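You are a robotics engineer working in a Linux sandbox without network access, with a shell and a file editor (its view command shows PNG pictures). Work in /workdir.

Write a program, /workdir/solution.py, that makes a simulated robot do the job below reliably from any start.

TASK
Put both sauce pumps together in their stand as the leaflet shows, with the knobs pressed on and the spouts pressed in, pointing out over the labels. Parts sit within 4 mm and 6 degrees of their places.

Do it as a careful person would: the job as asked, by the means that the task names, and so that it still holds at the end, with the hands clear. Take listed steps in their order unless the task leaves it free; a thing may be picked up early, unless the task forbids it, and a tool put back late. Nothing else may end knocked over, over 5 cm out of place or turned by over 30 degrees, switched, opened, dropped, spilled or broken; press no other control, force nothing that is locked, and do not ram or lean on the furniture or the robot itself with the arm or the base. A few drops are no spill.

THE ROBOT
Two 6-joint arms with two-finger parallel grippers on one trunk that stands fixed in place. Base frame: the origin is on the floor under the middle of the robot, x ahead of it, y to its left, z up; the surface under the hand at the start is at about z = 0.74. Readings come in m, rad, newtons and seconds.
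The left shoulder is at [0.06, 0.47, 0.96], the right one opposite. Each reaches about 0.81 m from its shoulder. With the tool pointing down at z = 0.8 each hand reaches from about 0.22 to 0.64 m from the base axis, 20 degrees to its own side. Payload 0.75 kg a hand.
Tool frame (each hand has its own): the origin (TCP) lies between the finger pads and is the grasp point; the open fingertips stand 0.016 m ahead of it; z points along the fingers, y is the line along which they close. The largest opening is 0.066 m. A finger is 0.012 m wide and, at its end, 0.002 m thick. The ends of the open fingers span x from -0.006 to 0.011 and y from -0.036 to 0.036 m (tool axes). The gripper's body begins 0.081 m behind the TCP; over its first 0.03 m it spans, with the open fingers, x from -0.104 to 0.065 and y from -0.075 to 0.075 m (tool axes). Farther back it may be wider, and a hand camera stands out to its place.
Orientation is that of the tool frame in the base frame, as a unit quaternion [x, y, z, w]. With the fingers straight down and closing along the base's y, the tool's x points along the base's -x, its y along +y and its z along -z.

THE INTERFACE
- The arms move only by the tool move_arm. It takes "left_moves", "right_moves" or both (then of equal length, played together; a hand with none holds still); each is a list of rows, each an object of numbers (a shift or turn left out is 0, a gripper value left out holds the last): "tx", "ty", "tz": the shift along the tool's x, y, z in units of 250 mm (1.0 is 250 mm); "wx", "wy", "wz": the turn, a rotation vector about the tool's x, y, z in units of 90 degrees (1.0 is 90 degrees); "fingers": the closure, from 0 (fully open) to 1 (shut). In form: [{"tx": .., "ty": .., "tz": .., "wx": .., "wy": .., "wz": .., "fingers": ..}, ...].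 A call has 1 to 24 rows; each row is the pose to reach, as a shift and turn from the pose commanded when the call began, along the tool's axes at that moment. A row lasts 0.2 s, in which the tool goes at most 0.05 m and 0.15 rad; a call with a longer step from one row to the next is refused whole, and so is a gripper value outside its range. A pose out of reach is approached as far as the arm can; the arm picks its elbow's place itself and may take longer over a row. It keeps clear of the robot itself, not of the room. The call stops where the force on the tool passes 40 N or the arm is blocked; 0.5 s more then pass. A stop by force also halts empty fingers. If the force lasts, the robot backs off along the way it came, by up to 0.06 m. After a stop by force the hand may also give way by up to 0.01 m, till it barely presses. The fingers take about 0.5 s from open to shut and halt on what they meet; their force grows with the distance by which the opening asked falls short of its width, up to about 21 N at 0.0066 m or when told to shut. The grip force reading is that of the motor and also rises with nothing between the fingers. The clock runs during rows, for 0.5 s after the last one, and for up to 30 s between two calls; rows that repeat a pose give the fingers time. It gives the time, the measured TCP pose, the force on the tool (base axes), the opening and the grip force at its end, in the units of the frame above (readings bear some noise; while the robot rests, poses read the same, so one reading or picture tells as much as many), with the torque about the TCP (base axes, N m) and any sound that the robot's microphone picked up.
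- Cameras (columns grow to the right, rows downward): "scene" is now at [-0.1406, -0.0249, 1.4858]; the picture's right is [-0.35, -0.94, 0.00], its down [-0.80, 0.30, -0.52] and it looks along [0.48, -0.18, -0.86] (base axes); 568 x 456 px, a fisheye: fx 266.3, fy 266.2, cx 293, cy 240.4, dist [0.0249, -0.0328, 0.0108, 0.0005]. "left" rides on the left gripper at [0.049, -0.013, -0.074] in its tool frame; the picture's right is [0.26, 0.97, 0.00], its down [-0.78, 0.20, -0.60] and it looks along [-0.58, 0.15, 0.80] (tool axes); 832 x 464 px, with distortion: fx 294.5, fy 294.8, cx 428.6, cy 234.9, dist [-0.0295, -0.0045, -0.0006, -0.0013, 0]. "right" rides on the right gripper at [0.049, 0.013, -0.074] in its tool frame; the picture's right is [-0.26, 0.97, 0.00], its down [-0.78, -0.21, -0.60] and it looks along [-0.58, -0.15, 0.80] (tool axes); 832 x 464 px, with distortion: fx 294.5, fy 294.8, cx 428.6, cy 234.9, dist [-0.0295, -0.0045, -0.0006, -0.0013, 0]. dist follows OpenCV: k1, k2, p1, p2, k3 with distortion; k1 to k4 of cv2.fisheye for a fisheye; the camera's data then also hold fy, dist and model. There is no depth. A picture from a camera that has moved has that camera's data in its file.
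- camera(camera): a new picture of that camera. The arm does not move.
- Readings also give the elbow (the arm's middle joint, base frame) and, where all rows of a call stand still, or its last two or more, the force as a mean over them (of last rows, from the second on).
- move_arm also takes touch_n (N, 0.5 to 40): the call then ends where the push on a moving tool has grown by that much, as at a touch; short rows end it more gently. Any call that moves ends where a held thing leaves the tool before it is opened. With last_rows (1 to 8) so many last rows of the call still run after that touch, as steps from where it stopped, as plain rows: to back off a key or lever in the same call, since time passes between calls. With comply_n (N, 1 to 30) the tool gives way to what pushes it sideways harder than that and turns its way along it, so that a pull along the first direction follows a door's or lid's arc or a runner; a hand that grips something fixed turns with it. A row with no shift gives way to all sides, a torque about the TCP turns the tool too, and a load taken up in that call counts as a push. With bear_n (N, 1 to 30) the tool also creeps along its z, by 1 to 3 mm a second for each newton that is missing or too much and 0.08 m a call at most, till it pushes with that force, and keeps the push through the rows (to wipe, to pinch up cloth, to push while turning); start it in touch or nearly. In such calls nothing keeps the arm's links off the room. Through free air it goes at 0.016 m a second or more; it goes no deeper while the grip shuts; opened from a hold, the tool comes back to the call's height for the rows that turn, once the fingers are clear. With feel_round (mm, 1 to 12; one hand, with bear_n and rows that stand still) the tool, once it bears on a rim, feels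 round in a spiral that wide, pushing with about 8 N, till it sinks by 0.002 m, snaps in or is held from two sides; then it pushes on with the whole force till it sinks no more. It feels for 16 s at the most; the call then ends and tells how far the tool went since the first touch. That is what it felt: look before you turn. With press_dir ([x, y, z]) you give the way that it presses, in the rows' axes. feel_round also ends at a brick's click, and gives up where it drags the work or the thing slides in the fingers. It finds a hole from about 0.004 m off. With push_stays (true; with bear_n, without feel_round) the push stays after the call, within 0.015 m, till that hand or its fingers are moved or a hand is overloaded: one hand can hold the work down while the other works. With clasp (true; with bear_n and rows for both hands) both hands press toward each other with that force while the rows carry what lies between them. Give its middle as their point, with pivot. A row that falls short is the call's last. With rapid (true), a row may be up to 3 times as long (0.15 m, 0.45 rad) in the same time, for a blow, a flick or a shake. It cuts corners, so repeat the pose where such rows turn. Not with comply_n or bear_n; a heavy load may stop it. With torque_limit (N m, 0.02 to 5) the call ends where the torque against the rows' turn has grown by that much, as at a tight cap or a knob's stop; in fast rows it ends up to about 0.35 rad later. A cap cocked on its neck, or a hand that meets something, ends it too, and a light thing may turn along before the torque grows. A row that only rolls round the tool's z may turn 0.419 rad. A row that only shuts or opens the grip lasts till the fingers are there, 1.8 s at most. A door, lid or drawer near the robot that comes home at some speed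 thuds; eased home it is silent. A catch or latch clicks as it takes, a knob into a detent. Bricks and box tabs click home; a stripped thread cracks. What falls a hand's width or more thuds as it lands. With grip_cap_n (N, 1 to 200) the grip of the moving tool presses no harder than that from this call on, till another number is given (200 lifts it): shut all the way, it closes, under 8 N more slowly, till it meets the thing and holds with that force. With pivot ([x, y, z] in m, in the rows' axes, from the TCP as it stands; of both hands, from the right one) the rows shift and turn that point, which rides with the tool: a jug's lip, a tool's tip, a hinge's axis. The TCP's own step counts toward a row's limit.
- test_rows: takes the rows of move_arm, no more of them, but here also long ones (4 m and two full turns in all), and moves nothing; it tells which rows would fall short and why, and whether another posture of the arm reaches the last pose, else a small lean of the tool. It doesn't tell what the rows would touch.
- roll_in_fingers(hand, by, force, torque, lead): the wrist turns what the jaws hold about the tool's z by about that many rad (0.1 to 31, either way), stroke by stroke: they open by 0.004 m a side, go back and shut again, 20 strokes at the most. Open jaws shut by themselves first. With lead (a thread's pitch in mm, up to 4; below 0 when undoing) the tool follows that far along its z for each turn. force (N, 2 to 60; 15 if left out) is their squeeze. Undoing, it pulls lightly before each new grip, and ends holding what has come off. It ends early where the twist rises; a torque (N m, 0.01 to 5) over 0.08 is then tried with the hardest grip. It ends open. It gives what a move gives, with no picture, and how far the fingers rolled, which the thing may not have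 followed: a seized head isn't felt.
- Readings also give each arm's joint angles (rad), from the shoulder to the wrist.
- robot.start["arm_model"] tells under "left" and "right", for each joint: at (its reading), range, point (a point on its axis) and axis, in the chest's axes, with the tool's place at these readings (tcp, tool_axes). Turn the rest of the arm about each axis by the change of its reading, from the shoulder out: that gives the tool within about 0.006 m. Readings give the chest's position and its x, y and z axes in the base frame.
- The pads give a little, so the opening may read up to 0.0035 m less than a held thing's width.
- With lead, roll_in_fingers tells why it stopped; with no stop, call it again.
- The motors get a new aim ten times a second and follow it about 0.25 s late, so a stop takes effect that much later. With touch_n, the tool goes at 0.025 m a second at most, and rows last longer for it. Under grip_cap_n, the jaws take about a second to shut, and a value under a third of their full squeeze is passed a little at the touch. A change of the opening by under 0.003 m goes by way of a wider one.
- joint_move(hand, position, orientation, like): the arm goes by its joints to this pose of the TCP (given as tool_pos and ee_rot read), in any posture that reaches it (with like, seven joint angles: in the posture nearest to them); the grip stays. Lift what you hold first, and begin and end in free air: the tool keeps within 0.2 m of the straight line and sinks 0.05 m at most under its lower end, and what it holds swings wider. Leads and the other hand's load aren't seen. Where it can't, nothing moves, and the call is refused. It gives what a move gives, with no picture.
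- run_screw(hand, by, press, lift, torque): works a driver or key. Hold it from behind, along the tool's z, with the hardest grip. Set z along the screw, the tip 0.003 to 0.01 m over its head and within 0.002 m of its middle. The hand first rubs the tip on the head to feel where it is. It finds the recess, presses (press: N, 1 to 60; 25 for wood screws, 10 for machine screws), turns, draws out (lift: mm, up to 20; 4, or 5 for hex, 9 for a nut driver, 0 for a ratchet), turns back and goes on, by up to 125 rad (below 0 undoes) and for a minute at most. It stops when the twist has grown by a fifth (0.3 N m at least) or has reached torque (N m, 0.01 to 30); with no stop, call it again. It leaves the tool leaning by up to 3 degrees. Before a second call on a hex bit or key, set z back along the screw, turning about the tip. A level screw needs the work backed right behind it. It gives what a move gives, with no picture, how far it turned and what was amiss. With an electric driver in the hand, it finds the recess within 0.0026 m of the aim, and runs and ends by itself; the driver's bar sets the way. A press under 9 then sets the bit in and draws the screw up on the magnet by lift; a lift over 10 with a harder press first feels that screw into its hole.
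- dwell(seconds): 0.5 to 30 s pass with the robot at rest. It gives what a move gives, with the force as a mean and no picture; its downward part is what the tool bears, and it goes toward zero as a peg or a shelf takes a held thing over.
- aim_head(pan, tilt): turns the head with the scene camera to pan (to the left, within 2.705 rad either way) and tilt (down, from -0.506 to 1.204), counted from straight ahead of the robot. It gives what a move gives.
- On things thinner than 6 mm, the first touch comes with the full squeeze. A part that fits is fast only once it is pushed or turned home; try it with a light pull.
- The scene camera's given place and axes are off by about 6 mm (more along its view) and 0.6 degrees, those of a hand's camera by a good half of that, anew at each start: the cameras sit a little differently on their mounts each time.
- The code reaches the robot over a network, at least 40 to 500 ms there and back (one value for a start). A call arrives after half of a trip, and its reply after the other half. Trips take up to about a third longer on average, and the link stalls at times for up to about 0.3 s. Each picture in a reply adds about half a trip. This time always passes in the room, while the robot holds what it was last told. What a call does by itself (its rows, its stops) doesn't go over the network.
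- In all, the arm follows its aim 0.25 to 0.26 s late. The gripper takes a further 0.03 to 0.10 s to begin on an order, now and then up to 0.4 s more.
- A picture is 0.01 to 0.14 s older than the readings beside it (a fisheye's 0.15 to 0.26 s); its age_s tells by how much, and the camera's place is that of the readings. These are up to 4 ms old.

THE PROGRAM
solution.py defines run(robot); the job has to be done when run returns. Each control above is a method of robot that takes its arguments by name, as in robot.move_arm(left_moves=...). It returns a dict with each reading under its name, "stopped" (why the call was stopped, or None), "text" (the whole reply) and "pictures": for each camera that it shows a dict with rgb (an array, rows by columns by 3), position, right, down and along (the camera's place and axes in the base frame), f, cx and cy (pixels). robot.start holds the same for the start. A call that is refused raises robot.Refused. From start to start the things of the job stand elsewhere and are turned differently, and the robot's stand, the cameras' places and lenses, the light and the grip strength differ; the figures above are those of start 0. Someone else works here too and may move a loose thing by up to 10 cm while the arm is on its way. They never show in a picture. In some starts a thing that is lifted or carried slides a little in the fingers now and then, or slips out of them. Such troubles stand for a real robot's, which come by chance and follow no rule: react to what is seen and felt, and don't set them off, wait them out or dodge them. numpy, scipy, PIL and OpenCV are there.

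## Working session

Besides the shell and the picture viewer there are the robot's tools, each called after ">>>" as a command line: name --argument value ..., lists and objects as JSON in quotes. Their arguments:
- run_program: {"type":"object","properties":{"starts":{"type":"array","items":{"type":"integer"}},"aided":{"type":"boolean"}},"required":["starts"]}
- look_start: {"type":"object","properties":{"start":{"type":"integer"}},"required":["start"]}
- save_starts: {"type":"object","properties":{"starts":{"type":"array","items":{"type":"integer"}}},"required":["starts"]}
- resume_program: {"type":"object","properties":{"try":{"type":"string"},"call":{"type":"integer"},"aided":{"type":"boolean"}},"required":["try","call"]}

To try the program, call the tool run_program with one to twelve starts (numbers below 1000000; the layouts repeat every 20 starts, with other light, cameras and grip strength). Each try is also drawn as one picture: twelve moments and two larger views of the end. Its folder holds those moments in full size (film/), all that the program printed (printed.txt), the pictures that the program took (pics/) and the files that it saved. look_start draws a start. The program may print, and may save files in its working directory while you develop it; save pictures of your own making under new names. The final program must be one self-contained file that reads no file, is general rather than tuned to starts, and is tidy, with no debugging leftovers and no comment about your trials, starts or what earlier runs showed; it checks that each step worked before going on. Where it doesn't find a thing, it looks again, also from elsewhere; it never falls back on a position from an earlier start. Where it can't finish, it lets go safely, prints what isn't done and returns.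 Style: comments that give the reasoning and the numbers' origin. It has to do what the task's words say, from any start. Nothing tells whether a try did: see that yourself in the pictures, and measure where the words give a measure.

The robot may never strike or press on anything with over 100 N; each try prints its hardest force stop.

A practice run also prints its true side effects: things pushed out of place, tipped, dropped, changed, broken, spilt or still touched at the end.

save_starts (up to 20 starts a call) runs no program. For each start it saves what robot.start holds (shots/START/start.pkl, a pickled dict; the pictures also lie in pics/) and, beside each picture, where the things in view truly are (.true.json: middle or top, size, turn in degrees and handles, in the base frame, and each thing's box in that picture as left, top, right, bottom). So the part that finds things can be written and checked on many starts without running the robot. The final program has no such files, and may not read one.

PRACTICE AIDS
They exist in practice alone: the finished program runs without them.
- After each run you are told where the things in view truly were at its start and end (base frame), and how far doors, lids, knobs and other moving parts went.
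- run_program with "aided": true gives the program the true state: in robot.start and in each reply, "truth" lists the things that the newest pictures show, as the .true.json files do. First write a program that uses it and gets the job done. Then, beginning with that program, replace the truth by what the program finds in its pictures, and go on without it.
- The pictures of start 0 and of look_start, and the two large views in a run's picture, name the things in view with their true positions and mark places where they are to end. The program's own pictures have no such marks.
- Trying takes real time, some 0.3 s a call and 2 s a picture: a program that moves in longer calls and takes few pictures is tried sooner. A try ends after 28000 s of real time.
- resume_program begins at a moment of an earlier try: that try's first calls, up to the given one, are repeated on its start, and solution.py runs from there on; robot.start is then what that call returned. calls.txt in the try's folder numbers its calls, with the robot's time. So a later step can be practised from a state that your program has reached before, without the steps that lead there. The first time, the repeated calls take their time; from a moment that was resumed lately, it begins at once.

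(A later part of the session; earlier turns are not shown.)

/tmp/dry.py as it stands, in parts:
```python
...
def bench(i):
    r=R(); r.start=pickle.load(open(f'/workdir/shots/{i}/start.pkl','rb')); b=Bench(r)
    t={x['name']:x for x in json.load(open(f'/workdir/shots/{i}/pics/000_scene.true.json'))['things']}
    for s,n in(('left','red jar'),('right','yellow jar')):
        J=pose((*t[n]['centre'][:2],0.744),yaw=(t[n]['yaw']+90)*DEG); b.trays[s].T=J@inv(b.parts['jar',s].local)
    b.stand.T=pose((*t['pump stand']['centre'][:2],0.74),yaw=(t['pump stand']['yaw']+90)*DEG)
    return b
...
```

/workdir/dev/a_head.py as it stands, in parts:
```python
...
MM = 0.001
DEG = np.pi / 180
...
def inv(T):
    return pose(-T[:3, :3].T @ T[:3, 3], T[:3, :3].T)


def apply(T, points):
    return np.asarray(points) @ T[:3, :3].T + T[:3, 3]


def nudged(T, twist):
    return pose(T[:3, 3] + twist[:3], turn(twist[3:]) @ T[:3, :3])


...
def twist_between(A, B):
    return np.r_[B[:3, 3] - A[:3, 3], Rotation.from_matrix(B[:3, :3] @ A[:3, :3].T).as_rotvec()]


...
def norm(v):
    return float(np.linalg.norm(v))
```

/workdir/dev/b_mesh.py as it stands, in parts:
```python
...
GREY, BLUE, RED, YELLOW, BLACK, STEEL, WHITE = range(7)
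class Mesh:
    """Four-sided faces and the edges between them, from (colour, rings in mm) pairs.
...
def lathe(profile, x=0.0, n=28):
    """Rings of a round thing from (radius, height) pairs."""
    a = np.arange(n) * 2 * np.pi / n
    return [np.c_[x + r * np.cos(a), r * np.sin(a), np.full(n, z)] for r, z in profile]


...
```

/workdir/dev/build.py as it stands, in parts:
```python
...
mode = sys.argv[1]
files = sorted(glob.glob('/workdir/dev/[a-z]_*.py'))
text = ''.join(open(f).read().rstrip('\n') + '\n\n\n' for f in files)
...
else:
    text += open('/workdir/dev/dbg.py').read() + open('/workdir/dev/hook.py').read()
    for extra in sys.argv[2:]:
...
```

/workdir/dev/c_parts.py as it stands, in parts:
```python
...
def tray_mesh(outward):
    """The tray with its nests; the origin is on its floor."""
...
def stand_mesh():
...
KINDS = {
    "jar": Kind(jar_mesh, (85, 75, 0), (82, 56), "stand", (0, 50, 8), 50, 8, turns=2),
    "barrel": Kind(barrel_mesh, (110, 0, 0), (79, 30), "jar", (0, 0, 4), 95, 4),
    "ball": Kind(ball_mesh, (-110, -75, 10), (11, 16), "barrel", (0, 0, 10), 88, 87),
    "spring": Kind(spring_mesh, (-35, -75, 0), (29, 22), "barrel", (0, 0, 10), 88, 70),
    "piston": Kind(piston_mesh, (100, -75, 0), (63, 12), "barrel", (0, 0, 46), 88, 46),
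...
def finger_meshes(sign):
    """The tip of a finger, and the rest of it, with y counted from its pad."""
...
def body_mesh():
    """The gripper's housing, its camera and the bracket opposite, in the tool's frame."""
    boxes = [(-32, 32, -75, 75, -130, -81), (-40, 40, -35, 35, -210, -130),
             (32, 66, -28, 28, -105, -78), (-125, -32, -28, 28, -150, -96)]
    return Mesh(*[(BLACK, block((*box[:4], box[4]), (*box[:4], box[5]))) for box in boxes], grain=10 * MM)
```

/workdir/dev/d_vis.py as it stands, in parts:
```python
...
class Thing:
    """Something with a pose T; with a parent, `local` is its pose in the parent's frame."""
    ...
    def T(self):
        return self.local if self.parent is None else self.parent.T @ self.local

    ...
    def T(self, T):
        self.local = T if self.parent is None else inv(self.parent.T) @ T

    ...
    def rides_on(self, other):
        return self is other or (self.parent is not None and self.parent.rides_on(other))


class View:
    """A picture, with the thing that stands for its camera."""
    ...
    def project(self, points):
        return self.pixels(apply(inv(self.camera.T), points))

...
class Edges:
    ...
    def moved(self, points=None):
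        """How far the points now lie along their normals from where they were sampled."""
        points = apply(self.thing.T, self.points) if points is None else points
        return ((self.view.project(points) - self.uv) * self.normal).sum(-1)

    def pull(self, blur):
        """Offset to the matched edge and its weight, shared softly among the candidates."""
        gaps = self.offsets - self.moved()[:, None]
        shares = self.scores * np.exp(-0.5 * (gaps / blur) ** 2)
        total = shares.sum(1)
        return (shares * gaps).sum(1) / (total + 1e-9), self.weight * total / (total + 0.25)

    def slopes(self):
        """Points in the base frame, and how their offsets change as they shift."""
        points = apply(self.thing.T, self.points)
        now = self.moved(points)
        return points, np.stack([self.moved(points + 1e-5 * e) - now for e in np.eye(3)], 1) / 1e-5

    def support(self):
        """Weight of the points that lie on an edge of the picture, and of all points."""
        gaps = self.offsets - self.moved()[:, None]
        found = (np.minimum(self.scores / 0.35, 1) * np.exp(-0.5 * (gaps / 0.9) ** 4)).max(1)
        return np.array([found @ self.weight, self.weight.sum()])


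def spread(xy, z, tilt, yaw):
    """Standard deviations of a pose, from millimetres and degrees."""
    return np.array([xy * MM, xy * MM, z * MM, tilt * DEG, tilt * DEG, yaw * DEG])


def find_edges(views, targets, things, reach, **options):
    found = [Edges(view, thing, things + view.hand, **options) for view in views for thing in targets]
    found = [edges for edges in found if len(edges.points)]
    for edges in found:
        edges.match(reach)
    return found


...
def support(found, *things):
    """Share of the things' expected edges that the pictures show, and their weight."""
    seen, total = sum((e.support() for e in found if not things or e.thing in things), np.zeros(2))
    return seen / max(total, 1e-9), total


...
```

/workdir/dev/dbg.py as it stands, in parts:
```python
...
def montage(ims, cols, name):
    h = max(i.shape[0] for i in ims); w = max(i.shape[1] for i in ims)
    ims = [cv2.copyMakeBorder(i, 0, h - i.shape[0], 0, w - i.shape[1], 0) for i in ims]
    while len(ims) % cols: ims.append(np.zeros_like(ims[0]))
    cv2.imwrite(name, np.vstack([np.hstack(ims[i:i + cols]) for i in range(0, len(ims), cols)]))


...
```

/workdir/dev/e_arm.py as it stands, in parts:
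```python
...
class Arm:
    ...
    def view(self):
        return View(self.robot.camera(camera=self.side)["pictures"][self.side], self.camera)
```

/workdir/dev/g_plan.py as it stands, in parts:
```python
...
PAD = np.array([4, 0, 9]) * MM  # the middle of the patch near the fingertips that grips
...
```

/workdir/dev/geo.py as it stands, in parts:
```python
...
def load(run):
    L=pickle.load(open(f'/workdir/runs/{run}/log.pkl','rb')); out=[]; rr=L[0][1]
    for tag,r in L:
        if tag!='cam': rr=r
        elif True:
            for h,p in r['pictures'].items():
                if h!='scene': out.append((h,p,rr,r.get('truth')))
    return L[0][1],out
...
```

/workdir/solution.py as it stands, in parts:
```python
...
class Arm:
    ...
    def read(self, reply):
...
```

View /tmp/m.png

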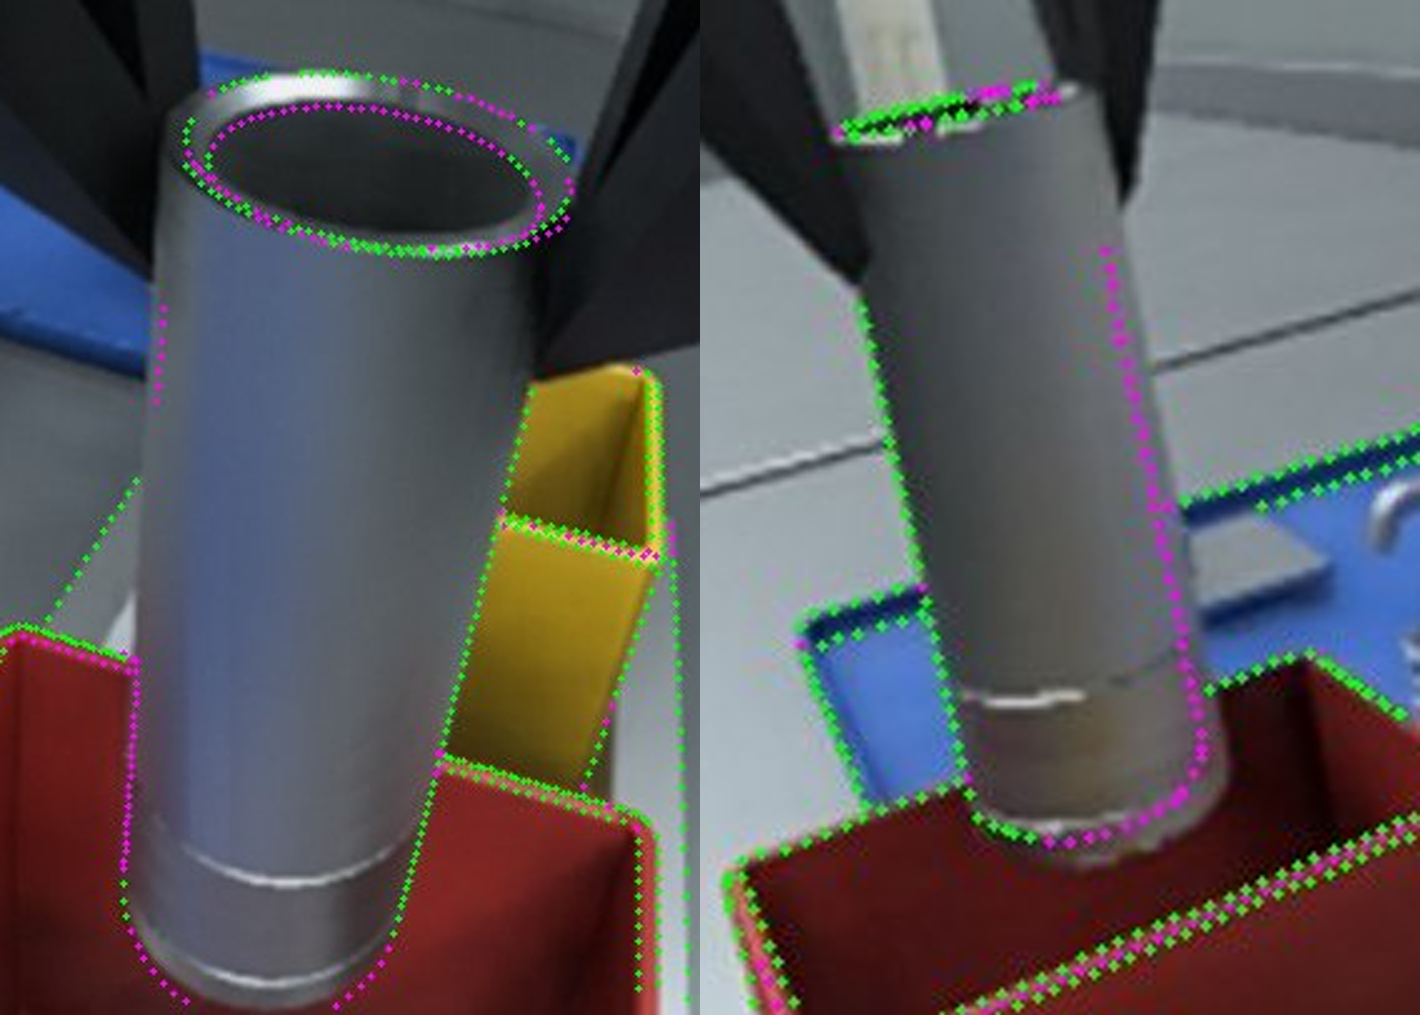

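```bash
cd /workdir; cat dev/geo.py; ls shots | tr '\n' ' '; ls shots/0 shots/0/pics; python - <<'E'
import json
d=json.load(open('/workdir/shots/0/pics/000_scene.true.json'))
for t in (d if isinstance(d,list) else d.get('things',d)): print(t)
E
```

```text
import pickle, time, sys, json
for f in ['a_head','b_mesh','d_vis','dbg']: exec(open(f'/workdir/dev/{f}.py').read())
np.set_printoptions(precision=3, suppress=True, linewidth=200)
P0=dict(tx=165,ty=135,tr=15,tw=4,tz=10,tdy=10,
 jx=45,jy=28,jr=3.5,jh=95,jw=2.5,jc=0.8,sR=22,sr=16.5,sh=23,sc=5,
 br=15,bh=88,bi=12.5,bm=14,bc=2,bf=2,
 pr=12,ph=18.5,pd=5.9,ps=72.7,pt=4,pH=81,prR=15.6,prh=10,
 lx=46.5,ly=29.5,l0=8,l1=11,lpx=42,lpy=25,lR=12,lr=7,lH=25,lsx=-32.5,lsR=8.5,lsr=4.6,lsm=6,lsH=23,lsd=13,
 kR=16,k0=12.8,k1=21.4,kT=12.9,kH=25,kr=8.9,
 ball=8,ballz=18,teeR=7.3,teeH=12,
 ux=21.5,uR=7.5,u0=11,u1=25,ur=4.5,uz=44.5,ub=7,ue=-14,uex=-24,uez=35,uhR=8,uhH=11,upx=-3,upH=40,upr=3,
 Sx=62,Sy=100,Sh=49,Si=42,SH=50,SI=43,wx=46,wy=29,wc=50,wo=4,wf=5,Lz0=13.6,Lz1=39.5,Ly0=8.7,Ly1=90,
 gR=10.3,gr=0.95,g0=1,g1=35,gN=7,gp=0)
def shapes(P):
    g=type('g',(),P); M={}
    for nm,s in (('left tray',1),('right tray',-1)):
        M[nm]=Mesh((BLUE,slab([(0,0,0,-4),(g.tx-1,g.ty-1,g.tr,-4),(g.tx,g.ty,g.tr,g.tz-1.5),(g.tx-1,g.ty-1,g.tr-1,g.tz),(g.tx-g.tw+1,g.ty-g.tw+1,g.tr-3,g.tz),(g.tx-g.tw,g.ty-g.tw,g.tr-4,g.tz-1.5),(g.tx-g.tw-1,g.ty-g.tw-1,g.tr-5,0),(0,0,0,0)],s*g.tdy,n=6)))
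    for nm,c in (('red',RED),('yellow',YELLOW)):
        M[nm+' jar']=Mesh((c,slab([(0,0,0,0),(g.jx,g.jy,g.jr,0),(g.jx,g.jy,g.jr,g.jh-g.jc),(g.jx-g.jc,g.jy-g.jc,g.jr-g.jc,g.jh),(g.jx-g.jw,g.jy-g.jw,1,g.jh),(g.jx-g.jw,g.jy-g.jw,1,3),(0,0,0,3)])),
            (c,lathe([(g.sR,3),(g.sR,g.sh),(g.sR-0.8,g.sh),(g.sr,g.sh-g.sc),(g.sr,4),(0,4)])))
        M[nm+' piston']=Mesh((c,lathe([(0,0),(g.pr,0),(g.pr,g.ph),(g.pd,g.ph),(g.pd,g.ps-.5),(g.pt,g.ps),(g.pt,g.pH-1.3),(g.pt-1.3,g.pH),(0,g.pH)])))
        M[nm+' knob']=Mesh((c,lathe([(0,0),(g.kr,0),(g.kr,g.k0),(g.kR,g.k0),(g.kR,g.k1),(g.kT,g.kH),(0,g.kH)])))
    M['ring']=Mesh((BLUE,lathe([(g.prR,-1),(g.prR,g.prh),(g.pr+0.7,g.prh),(g.pr+0.7,0)])))
    M['pump barrel']=Mesh((STEEL,lathe([(0,0),(g.br-g.bf,0),(g.br,g.bf),(g.br,g.bh),(g.bm,g.bh),(g.bi,g.bh-g.bc),(g.bi,10),(0,10)])))
    M['pump lid']=Mesh((STEEL,block((-g.lpx,g.lpx,-g.lpy,g.lpy,0),(-g.lpx,g.lpx,-g.lpy,g.lpy,g.l0),(-g.lx,g.lx,-g.ly,g.ly,g.l0),(-g.lx,g.lx,-g.ly,g.ly,g.l1))),
        (STEEL,lathe([(g.lR,g.l1-1),(g.lR,g.lH),(g.lr,g.lH),(g.lr,g.l1)])),(STEEL,lathe([(g.lsR,g.l1-1),(g.lsR,g.lsH),(g.lsm,g.lsH),(g.lsr,g.lsH-1.5),(g.lsr,g.lsd),(0,g.lsd)],g.lsx)))
    M['valve ball']=Mesh((WHITE,lathe([(g.ball*np.sin(a),g.ballz-g.ball*np.cos(a)) for a in np.linspace(0,np.pi,15)])))
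    M['tee']=Mesh((BLUE,lathe([(0,0),(g.teeR,0),(g.teeR,g.teeH),(0,g.teeH)])))
    bend=[(g.ux-g.ub+g.ub*np.cos(a),0,g.uz-g.ub+g.ub*np.sin(a)) for a in np.linspace(0,np.pi/2,5)]
    d=unit(np.array([g.uex-g.ue,0,g.uez-g.uz])); c=np.array([g.ue,0,g.uz]); a=c+[4,0,0]; b=c+4*d
    down=[(1-t)**2*a+2*t*(1-t)*c+t*t*b for t in np.linspace(0,1,4)]
    M['pump spout']=Mesh((STEEL,lathe([(0,g.u0),(g.uR,g.u0),(g.uR,g.u1-1.5),(g.uR-1.5,g.u1),(0,g.u1)],g.ux)),
        (STEEL,pipe([(g.ux,0,g.u1-1)]+bend+down+[(g.uex,0,g.uez)],g.ur,(0,1,0),16)))
    M['holder']=Mesh((BLUE,lathe([(0,0),(g.uhR,0),(g.uhR,g.uhH),(0,g.uhH)],g.ux)),(BLUE,lathe([(0,0),(g.upr,0),(g.upr,g.upH),(0,g.upH)],g.upx,16)))
    X,Y,a,b=g.Sx,g.Sy,g.wc-g.wy,g.wc+g.wy
    sk=[block((-X,-g.wx,-Y,Y,0),(-X,-g.wx,-Y,Y,g.Si),(-X,-X+.3,-Y,Y,g.Sh)),block((g.wx,X,-Y,Y,0),(g.wx,X,-Y,Y,g.Si),(X-.3,X,-Y,Y,g.Sh)),
        block((-g.wx,g.wx,-a,a,0),(-g.wx,g.wx,-a,a,g.SI),(-g.wx,g.wx,-a+g.wo,a-g.wo,g.SH)),
        block((-g.wx,g.wx,b,Y,0),(-g.wx,g.wx,b,Y,g.SI),(-g.wx,g.wx,b+g.wo,Y,g.SH)),block((-g.wx,g.wx,-Y,-b,0),(-g.wx,g.wx,-Y,-b,g.SI),(-g.wx,g.wx,-Y,-b-g.wo,g.SH))]
    sk+=[block((-g.wx,g.wx,y0,y1,0),(-g.wx,g.wx,y0,y1,g.wf)) for y0,y1 in((a,b),(-b,-a))]
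    M['pump stand']=Mesh(*[(STEEL,s) for s in sk],*[(c,block((-X-.2,-X+1,y0,y1,g.Lz0),(-X-.2,-X+1,y0,y1,g.Lz1))) for c,y0,y1 in((RED,g.Ly0,g.Ly1),(YELLOW,-g.Ly1,-g.Ly0))],crease=20*DEG)
    t=np.linspace(0,1,113); a=2*np.pi*g.gN*t+g.gp
    M['pump spring']=Mesh((STEEL,pipe(np.c_[g.gR*np.cos(a),g.gR*np.sin(a),g.g0+(g.g1-g.g0)*t],g.gr,UP,6)),crease=np.pi)
    return M
def load(run):
    L=pickle.load(open(f'/workdir/runs/{run}/log.pkl','rb')); out=[]; rr=L[0][1]
    for tag,r in L:
        if tag!='cam': rr=r
        elif True:
            for h,p in r['pictures'].items():
                if h!='scene': out.append((h,p,rr,r.get('truth')))
    return L[0][1],out
def scene(M):
    th=[]
    for s,y0,nm in ((-1,-0.325,'right tray'),(1,0.225,'left tray')):
        tr=Thing(nm,M[nm],pose((0.575,y0,0.744))); th.append(tr)
        own,oth=('yellow','red') if s<0 else ('red','yellow')
        for n,x,y in [(own+' jar',.085,.075),('pump barrel',.11,0),(oth+' piston',.1,-.075),('ring',.1,-.075),('pump lid',-.06,.075),(oth+' knob',-.1,-.007),('valve ball',-.11,-.075),('tee',-.11,-.075),('pump spout',.004,-.007),('holder',.004,-.007),('pump spring',-.035,-.075)]:
            th.append(Thing(n,M[n],pose((x,y*s,0)),tr))
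    th.append(Thing('pump stand',M['pump stand'],pose((0.525,-0.061,0.74),yaw=-16*DEG)))
    return th
def hand(h,p,rr):
    Tt=pose(rr[h+'_tool_pos'],Rotation.from_quat(rr[h+'_ee_rot']).as_matrix())
    tool=Thing('tool',None,Tt); cam=Thing('cam',None,inv(Tt)@cam_pose(p),tool)
    fs=[Thing('finger',finger(s),pose((0,s*rr[h+'_finger_gap']/2,0)),tool) for s in(1,-1)]
    return tool,View(p,cam),fs
def bundle(items, th, P, names, free, reach, blurs, skip=(), psd=2.0, verbose=True, shapes=shapes, exp=None):
    M=shapes(P)
    for t in th: t.mesh=M[t.name]
    found=[]
    for it in items:
        sc=it.get('things') or [t for t in th if t not in it.get('hide',())]
        found+=find_edges([it['v']],[t for t in sc if t.name not in skip],sc+it['fs'],reach)
    found=[e for e in found if len(e.points)]
    D={}
    for n in names:
        Q=dict(P); Q[n]+=0.02; M2=shapes(Q)
        D[n]={k:(M2[k].ends-M[k].ends)/0.02 for k in M if np.abs(M2[k].ends-M[k].ends).max()>1e-9}
    ents=list(free); N=6*len(ents)+len(names); idx={t:6*i for i,t in enumerate(ents)}
    dp=np.zeros(len(names)); exp={t:t.local for t in ents}|(exp or {})
    for e in found:
        e.dP=np.zeros((len(names),len(e.points),3)); e.p0=e.points.copy()
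        for j,n in enumerate(names):
            d=D[n].get(e.thing.name)
            if d is not None: e.dP[j]=d[e.edge,0]*(1-e.share)+d[e.edge,1]*e.share
    for blur in blurs:
        st=np.r_[1/np.concatenate([free[t] for t in ents])**2,np.full(len(names),1/psd**2)]
        H=np.diag(st); g=st*np.r_[np.concatenate([twist_between(t.T,exp[t] if t.parent is None else t.parent.T@exp[t]) for t in ents]),-dp]
        for e in found:
            gap,w=e.pull(blur); pts,sl=e.slopes(); cols=[];Js=[]
            for t in ents:
                k=e.thing.rides_on(t)-e.view.camera.rides_on(t)
                if k: cols+=list(range(idx[t],idx[t]+6)); Js.append(k*np.c_[sl,np.cross(pts-t.at,sl)])
            cols+=list(range(6*len(ents),N)); Js.append(((e.dP@e.thing.T[:3,:3].T)*sl).sum(2).T)
            J=np.concatenate(Js,1); W=J.T*w/(2*blur)**2
            H[np.ix_(cols,cols)]+=W@J; g[cols]+=W@gap
        s=np.linalg.solve(H,g)
        for t in sorted(ents,key=lambda t:-sum(map(t.rides_on,ents))): t.T=nudged(t.T,s[idx[t]:idx[t]+6])
        dp+=s[6*len(ents):]
        for e in found: e.points=e.p0+np.tensordot(dp,e.dP,1)
    sd=np.sqrt(np.diag(np.linalg.inv(H)))[6*len(ents):]
    for n,d in zip(names,dp): P[n]=float(P[n]+d)
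    M=shapes(P)
    for t in th: t.mesh=M[t.name]
    if verbose: print(' '.join(f'{n}={P[n]:.2f}({s:.2f})' for n,s in zip(names,sd)),'| support %.3f'%support(found)[0])
    return found
def finger(sign,grow=1.0):
    st=[(-85,-27,27,42),(-50,-27,27,32),(-30,-19,19,18),(16+grow,-6,6,2)]
    rings=[[(0,0,-85)]*4]+[[(x1+grow,t+grow,z),(x0-grow,t+grow,z),(x0-grow,-grow*.5,z),(x1+grow,-grow*.5,z)] for z,x0,x1,t in st]+[[(0,1,16+grow)]*4]
    r=np.array(rings,float)
    if sign<0: r=r*[1,-1,1]; r=r[:,::-1]
    return Mesh((BLACK,r))
def setup(state):
    P,Ts,S2=pickle.load(open(state,'rb')); P=P0|P
    M=shapes(P); th=scene(M)
    stand2=Thing('pump stand',M['pump stand'],S2); stand1=th[-1]; th.append(stand2)
    st,V=load('006_start0'); items=[]
    for i,(h,p,rr,tru) in enumerate(V):
        if i in(18,25,26): continue
        tool,v,fs=hand(h,p,rr); it=dict(i=i,h=h,tool=tool,v=v,fs=fs,hide=[stand1 if i>=18 else stand2],T0=tool.T,rr=rr); items.append(it)
        tool.T=Ts[len(items)-1]
    return P,th,items,stand2
def show(items,th,ids,scale=1,cols=2,crops=None,name='m1.png'):
    ims=[]
        it=[x for x in items if x['i']==i][0]; sc=it.get('things') or [t for t in th if t not in it['hide']]
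        if crops: x,y,h=crops[k]; ims.append(overlay(it['v'],find_edges([it['v']],sc,sc+it['fs'],3),scale/h/2,crop=(x-h,y-h,x+h,y+h)))
        else: ims.append(overlay(it['v'],find_edges([it['v']],sc,sc+it['fs'],3),scale))
    montage(ims,cols,'/workdir/'+name)
SH={'left':np.array([.06,.47,.96]),'right':np.array([.06,-.47,.96])}
def chain(h,q):
    T=pose(SH[h]); fr=[]
    for k,(ax,link) in enumerate([(2,(0,0,0)),(1,(.06,0,.3)),(1,(0,0,.3)),(2,(0,0,0)),(1,(0,0,0)),(2,(0,0,.1997))]):
        fr.append((T[:3,3],T[:3,ax]))
        R=turn(np.eye(3)[ax]*q[k]); T=T@pose(R@link,R)
    J=np.array([np.r_[np.cross(a,T[:3,3]-p),a] for p,a in fr]).T
    return T,J
def offsets_fit(items,bad=(),verbose=False):
    out={}
    for h in('right','left'):
        its=[it for it in items if it['h']==h]; A=[];b=[]
        for it in its:
            q=np.array(it['rr'][h+'_joint angles'])[[0,1,3,4,5,6]]*([-1,1,1,-1,1,-1] if h=='left' else 1)
            T,J=chain(h,q); R=T[:3,:3]
            A.append(np.c_[J,np.r_[R,np.zeros((3,3))],np.r_[np.zeros((3,3)),R]]);b.append(twist_between(it['T0'],it['tool'].T))
        W=np.array([1,1,1,.15,.15,.15])/0.001; A=np.array(A);b=np.array(b); use=np.array([it['i'] not in bad for it in its])
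        Aw=(A*W[:,None])[use].reshape(-1,12);bw=(b*W)[use].ravel()
        x=np.linalg.solve(Aw.T@Aw+np.diag(1/np.r_[[.05]*6,[.003]*3,[.006]*3]**2),Aw.T@bw)
        if verbose: print(h,np.round(x*1000,1))
        for it,a,e in zip(its,A,b):
            out[it['tool']]=nudged(it['T0'],a@x)
            if verbose: print(it['i'],np.round((e-a@x)*1000,1))
    return out
0 1 10 11 12 13 14 15 16 17 18 19 2 3 4 5 6 7 8 9 shots/0:
pics
start.pkl

shots/0/pics:
000_left.json
000_left.png
000_left.true.json
000_right.json
000_right.png
000_right.true.json
000_scene.json
000_scene.png
000_scene.true.json
{'name': 'pump stand', 'centre': [0.525, -0.061, 0.765], 'size': [0.2, 0.124, 0.05], 'yaw': -106.0, 'tilt': 0, 'foot_top_z': [0.74, 0.79], 'box': [209, 179, 266, 217]}
{'name': 'red jar', 'centre': [0.66, 0.3, 0.791], 'size': [0.056, 0.09, 0.095], 'yaw': -90.0, 'tilt': 0, 'foot_top_z': [0.744, 0.839], 'box': [131, 178, 157, 214]}
{'name': 'pump barrel', 'centre': [0.685, 0.225, 0.788], 'size': [0.032, 0.03, 0.088], 'yaw': -90.0, 'tilt': 0, 'foot_top_z': [0.744, 0.832], 'box': [153, 175, 170, 197]}
{'name': 'valve ball', 'centre': [0.465, 0.15, 0.762], 'size': [0.016, 0.016, 0.016], 'yaw': -90.0, 'tilt': 0, 'foot_top_z': [0.754, 0.77]}
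{'name': 'pump spring', 'centre': [0.54, 0.15, 0.762], 'size': [0.023, 0.022, 0.036], 'yaw': -90.0, 'tilt': 0, 'foot_top_z': [0.744, 0.78], 'box': [180, 206, 188, 217]}
{'name': 'red piston', 'centre': [0.675, -0.25, 0.784], 'size': [0.024, 0.024, 0.081], 'yaw': -90.0, 'tilt': 0, 'foot_top_z': [0.744, 0.825], 'box': [273, 150, 278, 165]}
{'name': 'pump lid', 'centre': [0.515, 0.3, 0.756], 'size': [0.059, 0.093, 0.025], 'yaw': -90.0, 'tilt': 0, 'foot_top_z': [0.744, 0.769], 'box': [141, 218, 157, 243]}
{'name': 'yellow jar', 'centre': [0.66, -0.4, 0.791], 'size': [0.056, 0.09, 0.095], 'yaw': -90.0, 'tilt': 0, 'foot_top_z': [0.744, 0.839], 'box': [300, 136, 322, 166]}
{'name': 'pump barrel', 'centre': [0.685, -0.325, 0.788], 'size': [0.032, 0.03, 0.088], 'yaw': -90.0, 'tilt': 0, 'foot_top_z': [0.744, 0.832], 'box': [288, 140, 296, 161]}
{'name': 'valve ball', 'centre': [0.465, -0.25, 0.762], 'size': [0.016, 0.016, 0.016], 'yaw': -90.0, 'tilt': 0, 'foot_top_z': [0.754, 0.77]}
{'name': 'pump spring', 'centre': [0.54, -0.25, 0.762], 'size': [0.023, 0.022, 0.036], 'yaw': -90.0, 'tilt': 0, 'foot_top_z': [0.744, 0.78], 'box': [283, 177, 289, 188]}
{'name': 'yellow piston', 'centre': [0.675, 0.15, 0.784], 'size': [0.024, 0.024, 0.081], 'yaw': -90.0, 'tilt': 0, 'foot_top_z': [0.744, 0.825], 'box': [174, 175, 185, 191]}
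{'name': 'pump lid', 'centre': [0.515, -0.4, 0.756], 'size': [0.059, 0.093, 0.025], 'yaw': -90.0, 'tilt': 0, 'foot_top_z': [0.744, 0.769], 'box': [313, 169, 336, 190]}
{'name': 'pump spout', 'centre': [0.579, 0.218, 0.77], 'size': [0.015, 0.057, 0.048], 'yaw': -90.0, 'tilt': 1, 'foot_top_z': [0.746, 0.795], 'box': [162, 201, 168, 213]}
{'name': 'red knob', 'centre': [0.475, -0.318, 0.756], 'size': [0.032, 0.032, 0.025], 'yaw': -90.0, 'tilt': 0, 'foot_top_z': [0.744, 0.769], 'box': [305, 185, 314, 194]}
{'name': 'pump spout', 'centre': [0.579, -0.318, 0.77], 'size': [0.015, 0.057, 0.048], 'yaw': -90.0, 'tilt': 1, 'foot_top_z': [0.746, 0.795]}
```

```bash
cd /workdir; df -h . | tail -1; du -sh runs; cat runs/010_start0/pics/129_left.json; echo; python - <<'E'
import pickle
L=pickle.load(open('/workdir/runs/010_start0/log.pkl','rb'))
print(len(L)); print(L[104][0],L[104][1],L[104][2],L[104][3].keys()); print(L[119][3]['text']); print(L[120][3]['text'])
E
```

```text
/dev/vda        252G  1.8G   80G   3% /
282M	runs
{"position": [0.3979, 0.089, 1.0056], "right": [0.9098, 0.3554, -0.2145], "down": [0.3172, -0.2619, 0.9115], "along": [0.2677, -0.8973, -0.351], "f": 294.5, "cx": 428.6, "cy": 234.9, "fy": 294.8, "dist": [-0.0295, -0.0045, -0.0006, -0.0013, 0], "model": "radial", "age_s": 0.034}
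186
105 camera {'camera': 'left'} dict_keys(['stopped', 'text', 'taken', 'truth'])
t: 207.1
left_tool_pos: [0.4305, 0.0022, 0.8695]
left_ee_rot: [0.591, 0.745, -0.224, 0.213]
left_ft_force: [-6.1, 8.4, 18.5]
left_moment: [0.1, 0.26, -0.14]
left_finger_gap: 0.0301
left_grip_force: 21.3
left_joint angles: [0.771, 0.663, 0.0, 1.351, 0.618, 0.723, -0.956]
left_elbow: [0.2252, 0.3082, 1.1586]
right_tool_pos: [0.4008, -0.1197, 0.9312]
right_ee_rot: [-0.595, 0.721, 0.215, 0.283]
right_ft_force: [0.0, 0.1, 0.6]
right_moment: [-0.01, -0.03, 0.0]
right_finger_gap: 0.0642
right_grip_force: 0.1
right_joint angles: [0.618, 0.23, 0.0, 1.897, 0.867, 0.613, -1.389]
right_elbow: [0.1637, -0.3952, 1.2409]
left joints allow a turn about the tool's z of: [2.094, -4.014]
chest position: [-0.0003, 0.0001, 0.96]
chest axes: [[1.0, 0.0, 0.0004], [0.0, 1.0, -0.0002], [-0.0004, 0.0002, 1.0]]
head pan, tilt: [0.002, 0.852]
t: 208.4
left_tool_pos: [0.4306, 0.0024, 0.8698]
left_ee_rot: [0.59, 0.745, -0.225, 0.214]
left_ft_force: [-0.1, 2.8, 10.3]
left_mean force: [-1.83, 3.08, 10.51]
left_moment: [0.0, 0.01, -0.07]
left_finger_gap: 0.03
left_grip_force: 21.1
left_joint angles: [0.771, 0.661, 0.0, 1.353, 0.623, 0.721, -0.962]
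left_elbow: [0.2248, 0.3095, 1.1595]
right_tool_pos: [0.4008, -0.1197, 0.9312]
right_ee_rot: [-0.595, 0.72, 0.215, 0.283]
right_ft_force: [-0.2, -0.3, 0.7]
right_mean force: [-0.78, -0.29, 0.54]
right_moment: [0.02, 0.01, -0.01]
right_finger_gap: 0.0642
right_grip_force: 0.1
right_joint angles: [0.618, 0.23, 0.0, 1.897, 0.867, 0.613, -1.389]
right_elbow: [0.1637, -0.3952, 1.2409]
left joints allow a turn about the tool's z of: [2.094, -4.014]
chest position: [-0.0002, 0.0, 0.96]
chest axes: [[1.0, 0.0, 0.0002], [0.0, 1.0, -0.0001], [-0.0002, 0.0001, 1.0]]
head pan, tilt: [0.002, 0.852]
```

```bash
cd /workdir/dev; cat > dump.py <<'E'

def dump_look(bench, views, path, before=None):
    things = bench.things() + [a.camera for a in bench.arms.values()]
    things += [t.parent for t in things if t.parent is not None and t.parent not in things]
    rec = [(t.name, None if t.parent is None else things.index(t.parent), t.local.copy(), (before or {}).get(t)) for t in things]
    vs = [(things.index(v.camera), dict(rgb=v.rgb, f=v.focus[0], fy=v.focus[1], cx=v.centre[0], cy=v.centre[1], dist=v.dist, model='fisheye' if v.fisheye else 'radial')) for v in views if v.camera in things]
    pickle.dump((rec, vs), open(path, 'wb'))
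E
cat > replay.py <<'E'
"""replay.py run : replays a run with its own solution.py and dumps its looks"""
import sys, pickle, glob, json, os, cv2, numpy as np
run = '/workdir/runs/' + sys.argv[1]
L = pickle.load(open(run + '/log.pkl', 'rb'))
pics = [f for f in sorted(glob.glob(run + '/pics/*.png')) if not os.path.basename(f).startswith('000')]
start = pickle.load(open(sorted(glob.glob(run + '/state*.pkl'))[0], 'rb'))['start']
class R:
    Refused = RuntimeError
    def __init__(s): s.start = start; s.i = 0; s.p = 0
    def __getattr__(s, name):
        def call(**k):
            n, nm, kk, r = L[s.i]; s.i += 1
            assert nm == name, (n, nm, name)
            r = dict(r)
            if name == 'camera':
                while not pics[s.p].endswith(k['camera'] + '.png'): s.p += 1
                f = pics[s.p]; s.p += 1
                r['pictures'] = {k['camera']: json.load(open(f[:-3] + 'json')) | dict(rgb=cv2.imread(f)[..., ::-1].copy())}
            return r
        return call
os.makedirs('/tmp/replay', exist_ok=True); os.chdir('/tmp/replay')
g = {}; exec(open(run + '/solution.py').read() + open('/workdir/dev/dump.py').read(), g)
B = []
g['restore'] = lambda b: B.append(b)
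g['save'] = lambda b: None
g['show'] = lambda tag, views, found: tag == 'look' and g['dump_look'](B[0], views, f"{run}/look{g['CALLS'][0]:04d}.pkl")
g['run'](R())
E
export OMP_NUM_THREADS=1; (python replay.py 010_start0 & python replay.py 010_start1; wait); ls ../runs/010_start0/look* | wc -l;  ls ../runs/010_start1/look* | wc -l
```

```text
File "<string>", line 1177, in put
  File "<string>", line 1077, in travel
  File "<string>", line 680, in move
  File "<string>", line 693, in follow
  File "<string>", line 714, in aim
Trouble: stopped in row 8 (right hand): the held thing left the tool; the commanded pose is now the measured one

Traceback (most recent call last):
  File "<string>", line 1322, in hooked
  File "<string>", line 1236, in run
  File "<string>", line 1220, in assemble
  File "<string>", line 1183, in put
  File "<string>", line 729, in settle
Trouble: something is in the left hand's way

36
26
```

```bash
cd /workdir/dev; cat > looks.py <<'E'
import pickle, time, sys, json, glob, os
for f in sorted(glob.glob('/workdir/dev/[a-z]_*.py')) + ['/workdir/dev/dbg.py']: exec(open(f).read())
np.set_printoptions(precision=2, suppress=True, linewidth=200)
def note(*a): pass
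def tw(v): return np.r_[np.asarray(v[:3]) / MM, np.asarray(v[3:]) / DEG]
_M = {}
def mesh_for(name, k=0):
    key = (name, k)
    if key not in _M:
        if name.endswith('tray'): m = tray_mesh(1 if name.startswith('left') else -1)
        elif name == 'stand': m = stand_mesh()
        elif ' of the ' in name: m = KINDS[name.split()[0]].mesh(RED if 'red' in name else YELLOW)
        elif name.endswith('hand'): m = body_mesh()
        elif name == 'finger': m = finger_meshes(1 if k % 2 == 0 else -1)[k % 4 // 2]
        else: m = None
        _M[key] = m
    return _M[key]
class Look:
    def __init__(s, run, call, prior=False):
        s.tag = f'{run}:{call}'
        rec, vs = pickle.load(open(f'/workdir/runs/{run}/look{call:04d}.pkl', 'rb'))
        s.all = []; k = 0
        for name, parent, local, before in rec:
            s.all.append(Thing(name, mesh_for(name, k % 4 if name == 'finger' else 0), before if prior and before is not None else local)); k += name == 'finger'
        for t, r in zip(s.all, rec): t.parent = None if r[1] is None else s.all[r[1]]; t.loose = r[3] is not None
        s.things = [t for t in s.all if t.mesh is not None]
        s.fixtures = [t for t in s.things if t.name != 'finger' and not t.name.endswith('hand')]
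        s.views = [View(p, s.all[i]) for i, p in vs]
        s.hands = [v.camera.parent for v in s.views]
    def __getitem__(s, key):
        w = key.split()
        return [t for t in s.all if all(x in t.name.split() for x in w)][0]
    def near(s, p, r=0.1): return [t for t in s.fixtures if norm(apply(t.T, t.mesh.middle) - p) < r + t.mesh.radius]
    def crop(s, i, thing, size=450, found=None, pad=1.15, dots=True, at=None, rad=None):
        v = s.views[i]; c = apply(thing.T, thing.mesh.middle if at is None else np.array(at) * MM); uv = v.project(c)
        h = pad * (thing.mesh.radius if rad is None else rad * MM) * v.focus[0] / apply(inv(v.camera.T), c)[2]
        k = size / (2 * h); M = np.array([[-k, 0, size / 2 + k * uv[0]], [0, -k, size / 2 + k * uv[1]]])
        im = cv2.warpAffine(np.ascontiguousarray(v.rgb[..., ::-1]), M, (size, size), flags=cv2.INTER_CUBIC)
        im = (255 * (im / 255.) ** 0.8).astype(np.uint8)
        if dots:
            for e in found or find_edges([v], s.near(c), s.things, 3, spacing=max(1.2, 7 / k)):
                if e.view is not v: continue
                gaps = e.offsets - e.moved()[:, None]
                ok = (np.minimum(e.scores / 0.35, 1) * np.exp(-0.5 * (gaps / 0.9) ** 4)).max(1) > 0.5
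                for p, o in zip(v.project(apply(e.thing.T, e.points)) @ M[:, :2].T + M[:, 2], ok):
                    cv2.circle(im, tuple(map(int, np.round(p))), 1, (0, 255, 0) if o else (255, 0, 255), -1)
        cv2.putText(im, s.tag[-12:] + ' ' + v.camera.name[0], (3, 14), 0, 0.45, (0, 255, 255), 1)
        return im
def bundle(items, maker, P, names, reach, blurs, psd=1.5):
    """items: (look, things with the shared mesh, targets, free). maker(P, thing) -> Mesh"""
    cache = {}
    def mk(Q, t):
        key = (tuple(Q.values()), 'red' in t.name)
        if key not in cache: cache[key] = maker(type('g', (), Q), RED if 'red' in t.name else YELLOW)
        return cache[key]
    found, ents = [], {}
    for look, own, targets, free in items:
        for t in own: t.mesh = mk(P, t)
        for e in find_edges(look.views, targets, look.things, reach):
            e.p0 = e.points.copy(); e.dP = np.zeros((len(names), len(e.points), 3)); e.free = free
            if e.thing in own:
                for j, n in enumerate(names):
                    d = (mk(P | {n: P[n] + 0.02}, e.thing).ends - e.thing.mesh.ends) / 0.02
                    e.dP[j] = d[e.edge, 0] * (1 - e.share) + d[e.edge, 1] * e.share
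            found.append(e)
        ents |= free
    idx = {t: 6 * i for i, t in enumerate(ents)}; n0 = 6 * len(ents); dp = np.zeros(len(names))
    for t in ents:
        if not hasattr(t, 'exp'): t.exp = t.local
    for blur in blurs:
        st = np.r_[1 / np.concatenate(list(ents.values())) ** 2, np.full(len(names), 1 / psd ** 2)]
        H = np.diag(st); g = st * np.r_[np.concatenate([twist_between(t.T, t.exp if t.parent is None else t.parent.T @ t.exp) for t in ents]), -dp]
        for e in found:
            gap, w = e.pull(blur); pts, sl = e.slopes(); cols = []; Js = []
            for t in e.free:
                k = e.thing.rides_on(t) - e.view.camera.rides_on(t)
                if k: cols += list(range(idx[t], idx[t] + 6)); Js.append(k * np.c_[sl, np.cross(pts - t.at, sl)])
            cols += list(range(n0, n0 + len(names))); Js.append(((e.dP @ e.thing.T[:3, :3].T) * sl).sum(2).T)
            J = np.concatenate(Js, 1); W = J.T * w / (2 * blur) ** 2
            H[np.ix_(cols, cols)] += W @ J; g[cols] += W @ gap
        s = np.linalg.solve(H, g)
        for t in sorted(ents, key=lambda t: -sum(map(t.rides_on, ents))): t.T = nudged(t.T, s[idx[t]:idx[t] + 6])
        dp += s[n0:]
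        for e in found: e.points = e.p0 + np.tensordot(dp, e.dP, 1)
    sd = np.sqrt(np.diag(np.linalg.inv(H)))[n0:]
    for n, d in zip(names, dp): P[n] = float(P[n] + d)
    owns = [t for _, own, _, _ in items for t in own]
    for t in owns: t.mesh = mk(P, t)
    print(' '.join(f'{n}={P[n]:.2f}({s:.2f})' for n, s in zip(names, sd)), '| support %.3f all %.3f' % (support(found, *owns)[0], support(found)[0]))
    return found
E
cat > /tmp/g1.py <<'E'
exec(open('/workdir/dev/looks.py').read())
ims=[]
for run,c,col in (('010_start0',114,'red'),('010_start0',153,'yellow'),('010_start1',110,'red')):
    L=Look(run,c); b=L['barrel '+col]
    for i in (0,1): ims.append(L.crop(i,b,dots=False,at=(0,0,12),rad=24,size=480))
for run,c,col in (('010_start0',97,'red'),('010_start0',134,'yellow')):
    L=Look(run,c); b=L['barrel '+col]
    ims.append(L.crop(0,b,dots=False,at=(0,0,80),rad=22,size=480))
montage(ims,4,'/tmp/m.png')
E
export OMP_NUM_THREADS=1; python /tmp/g1.py
```

```text
(no output)
```

View /tmp/m.png

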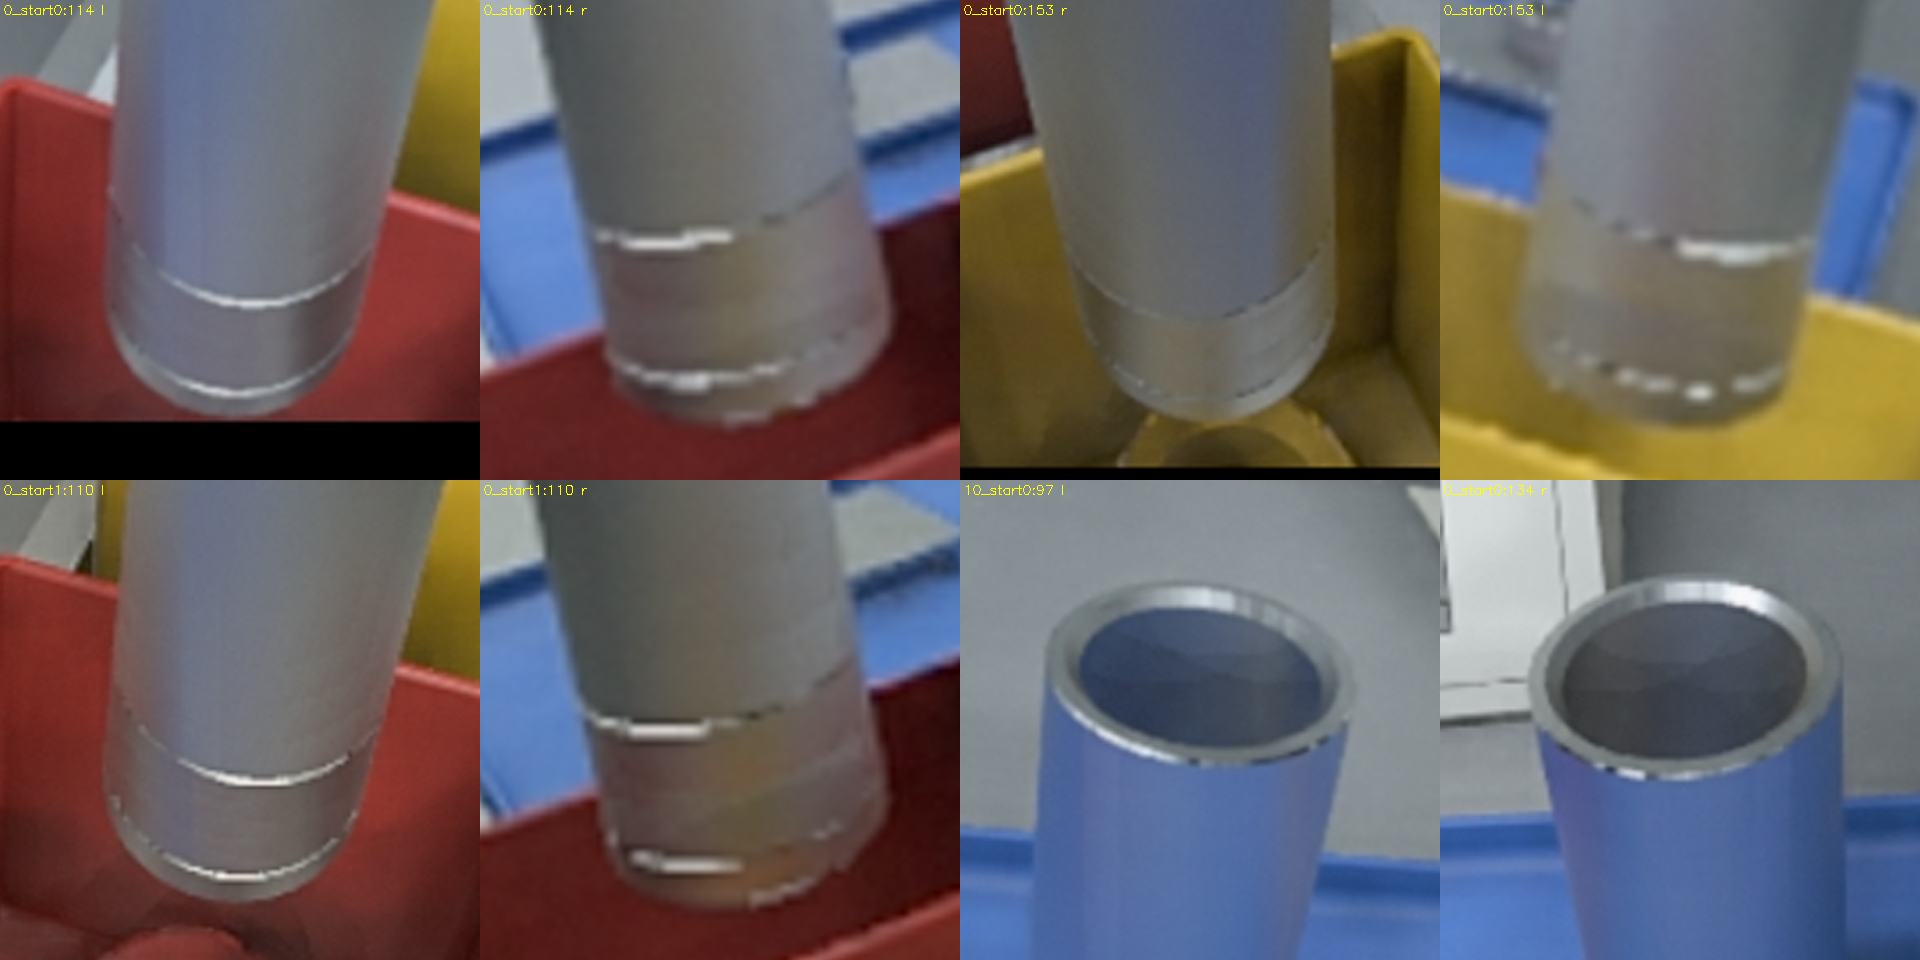

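```bash
cat > /tmp/g2.py <<'E'
exec(open('/workdir/dev/looks.py').read())
def maker(g,c): return Mesh((STEEL, lathe([(0,0),(g.R-g.f,0),(g.R,g.f),(g.R,g.H),(g.m,g.H),(g.r,g.H-g.c),(g.r,10),(0,10)])))
P=dict(R=15.8,f=1,H=88,m=14.3,r=12.5,c=2)
items=[]
for run,cs,col in (('010_start0',(106,109,114),'red'),('010_start0',(141,144,147,153),'yellow'),('010_start1',(104,107,110),'red')):
    for c in cs:
        L=Look(run,c); b=L['barrel '+col]
        items.append((L,[b],L.near(b.at),{h:spread(2,2,.5,.5) for h in L.hands}|{b.parent:spread(2,2,3,1),L['jar '+col]:spread(.5,.3,.2,.5)}))
for run,cs,col in (('010_start0',(95,97),'red'),('010_start0',(132,134),'yellow'),('010_start1',(96,98),'red'),('010_start1',(128,130),'yellow')):
    for c in cs:
        L=Look(run,c); b=L['barrel '+col]
        items.append((L,[b],L.near(b.at,0.15),{h:spread(2,2,.5,.5) for h in L.hands}|{b:spread(.3,.01,.01,.01)}))
L=Look('010_start1',125); b=L['barrel red']; items.append((L,[b],L.near(b.at,0.15),{h:spread(2,2,.5,.5) for h in L.hands}|{b:spread(1,.01,.5,.01)}))
for reach,bl in ((8,(4,3,2,1.5)),(5,(2,1.5,1,1)),(3,(1,.8,.7,.7)),(3,(1,.8,.7,.7))):
    f=bundle(items,maker,P,['R','f','m','r','c','H'],reach,bl)
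ims=[]
for k in (2,6,9):
    L,own,_,_=items[k]
    for i in (0,1): ims.append(L.crop(i,own[0],size=480))
for k in (11,13): L,own,_,_=items[k]; ims.append(L.crop(0,own[0],size=480))
montage(ims,4,'/tmp/m.png')
for L,own,_,fr in items[:10]:
    b=own[0]; j=L['jar '+('red' if 'red' in b.name else 'yellow')]
    print(L.tag, tw(twist_between(np.eye(4),inv(j.T)@b.T)), 'pad in barrel', apply(inv(b.T)@b.parent.parent.T,PAD)/MM, (inv(b.parent.parent.T)@b.T)[:3,2])
E
export OMP_NUM_THREADS=1; python /tmp/g2.py
```

```text
R=15.77(0.05) f=1.39(0.32) m=14.50(0.09) r=12.87(0.11) c=1.45(0.12) H=87.56(0.16) | support 0.599 all 0.741
R=15.92(0.03) f=0.92(0.23) m=14.48(0.07) r=12.55(0.07) c=1.12(0.08) H=87.46(0.13) | support 0.671 all 0.770
R=16.01(0.02) f=0.89(0.17) m=14.55(0.21) r=12.51(0.05) c=1.11(0.05) H=87.52(0.10) | support 0.707 all 0.786
R=16.01(0.02) f=0.92(0.17) m=14.58(0.31) r=12.52(0.05) c=1.15(0.05) H=87.55(0.10) | support 0.709 all 0.785
010_start0:106 [ -1.26   0.28 124.17   0.88  -0.72 -75.33] pad in barrel [ 0.55 -0.15 78.62] [-0.5  -0.   -0.87]
010_start0:109 [  2.32   0.34 104.6   -0.17   0.21 -75.28] pad in barrel [ 0.57 -0.14 78.64] [-0.5  -0.   -0.87]
010_start0:114 [  0.26  -3.85 100.73  -0.34   0.32 -75.95] pad in barrel [ 0.49 -0.14 78.7 ] [-0.5  -0.   -0.86]
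010_start0:141 [  2.45  -0.82 124.78  -0.8   -0.18  76.28] pad in barrel [ 0.51  0.06 78.64] [-0.44 -0.   -0.9 ]
010_start0:144 [  0.9    0.7  106.15  -1.09   0.79  75.6 ] pad in barrel [ 0.41  0.07 78.83] [-0.44 -0.   -0.9 ]
010_start0:147 [ 0.41  0.54 99.21 -0.75  0.6  76.  ] pad in barrel [ 0.38  0.04 78.87] [-0.44 -0.   -0.9 ]
010_start0:153 [ 0.24  0.69 95.65 -0.53  1.25 75.41] pad in barrel [ 0.3   0.07 78.9 ] [-0.44 -0.   -0.9 ]
010_start1:104 [  0.4   -2.49 127.47   1.18  -0.68 -58.76] pad in barrel [-2.35  1.49 77.8 ] [-0.51 -0.02 -0.86]
010_start1:107 [  1.7   -0.6  105.52   0.42   0.84 -59.09] pad in barrel [-2.19  1.43 77.73] [-0.51 -0.02 -0.86]
010_start1:110 [  0.18  -2.46  98.03   1.63   1.25 -60.15] pad in barrel [-2.2   1.44 77.73] [-0.51 -0.02 -0.86]
```

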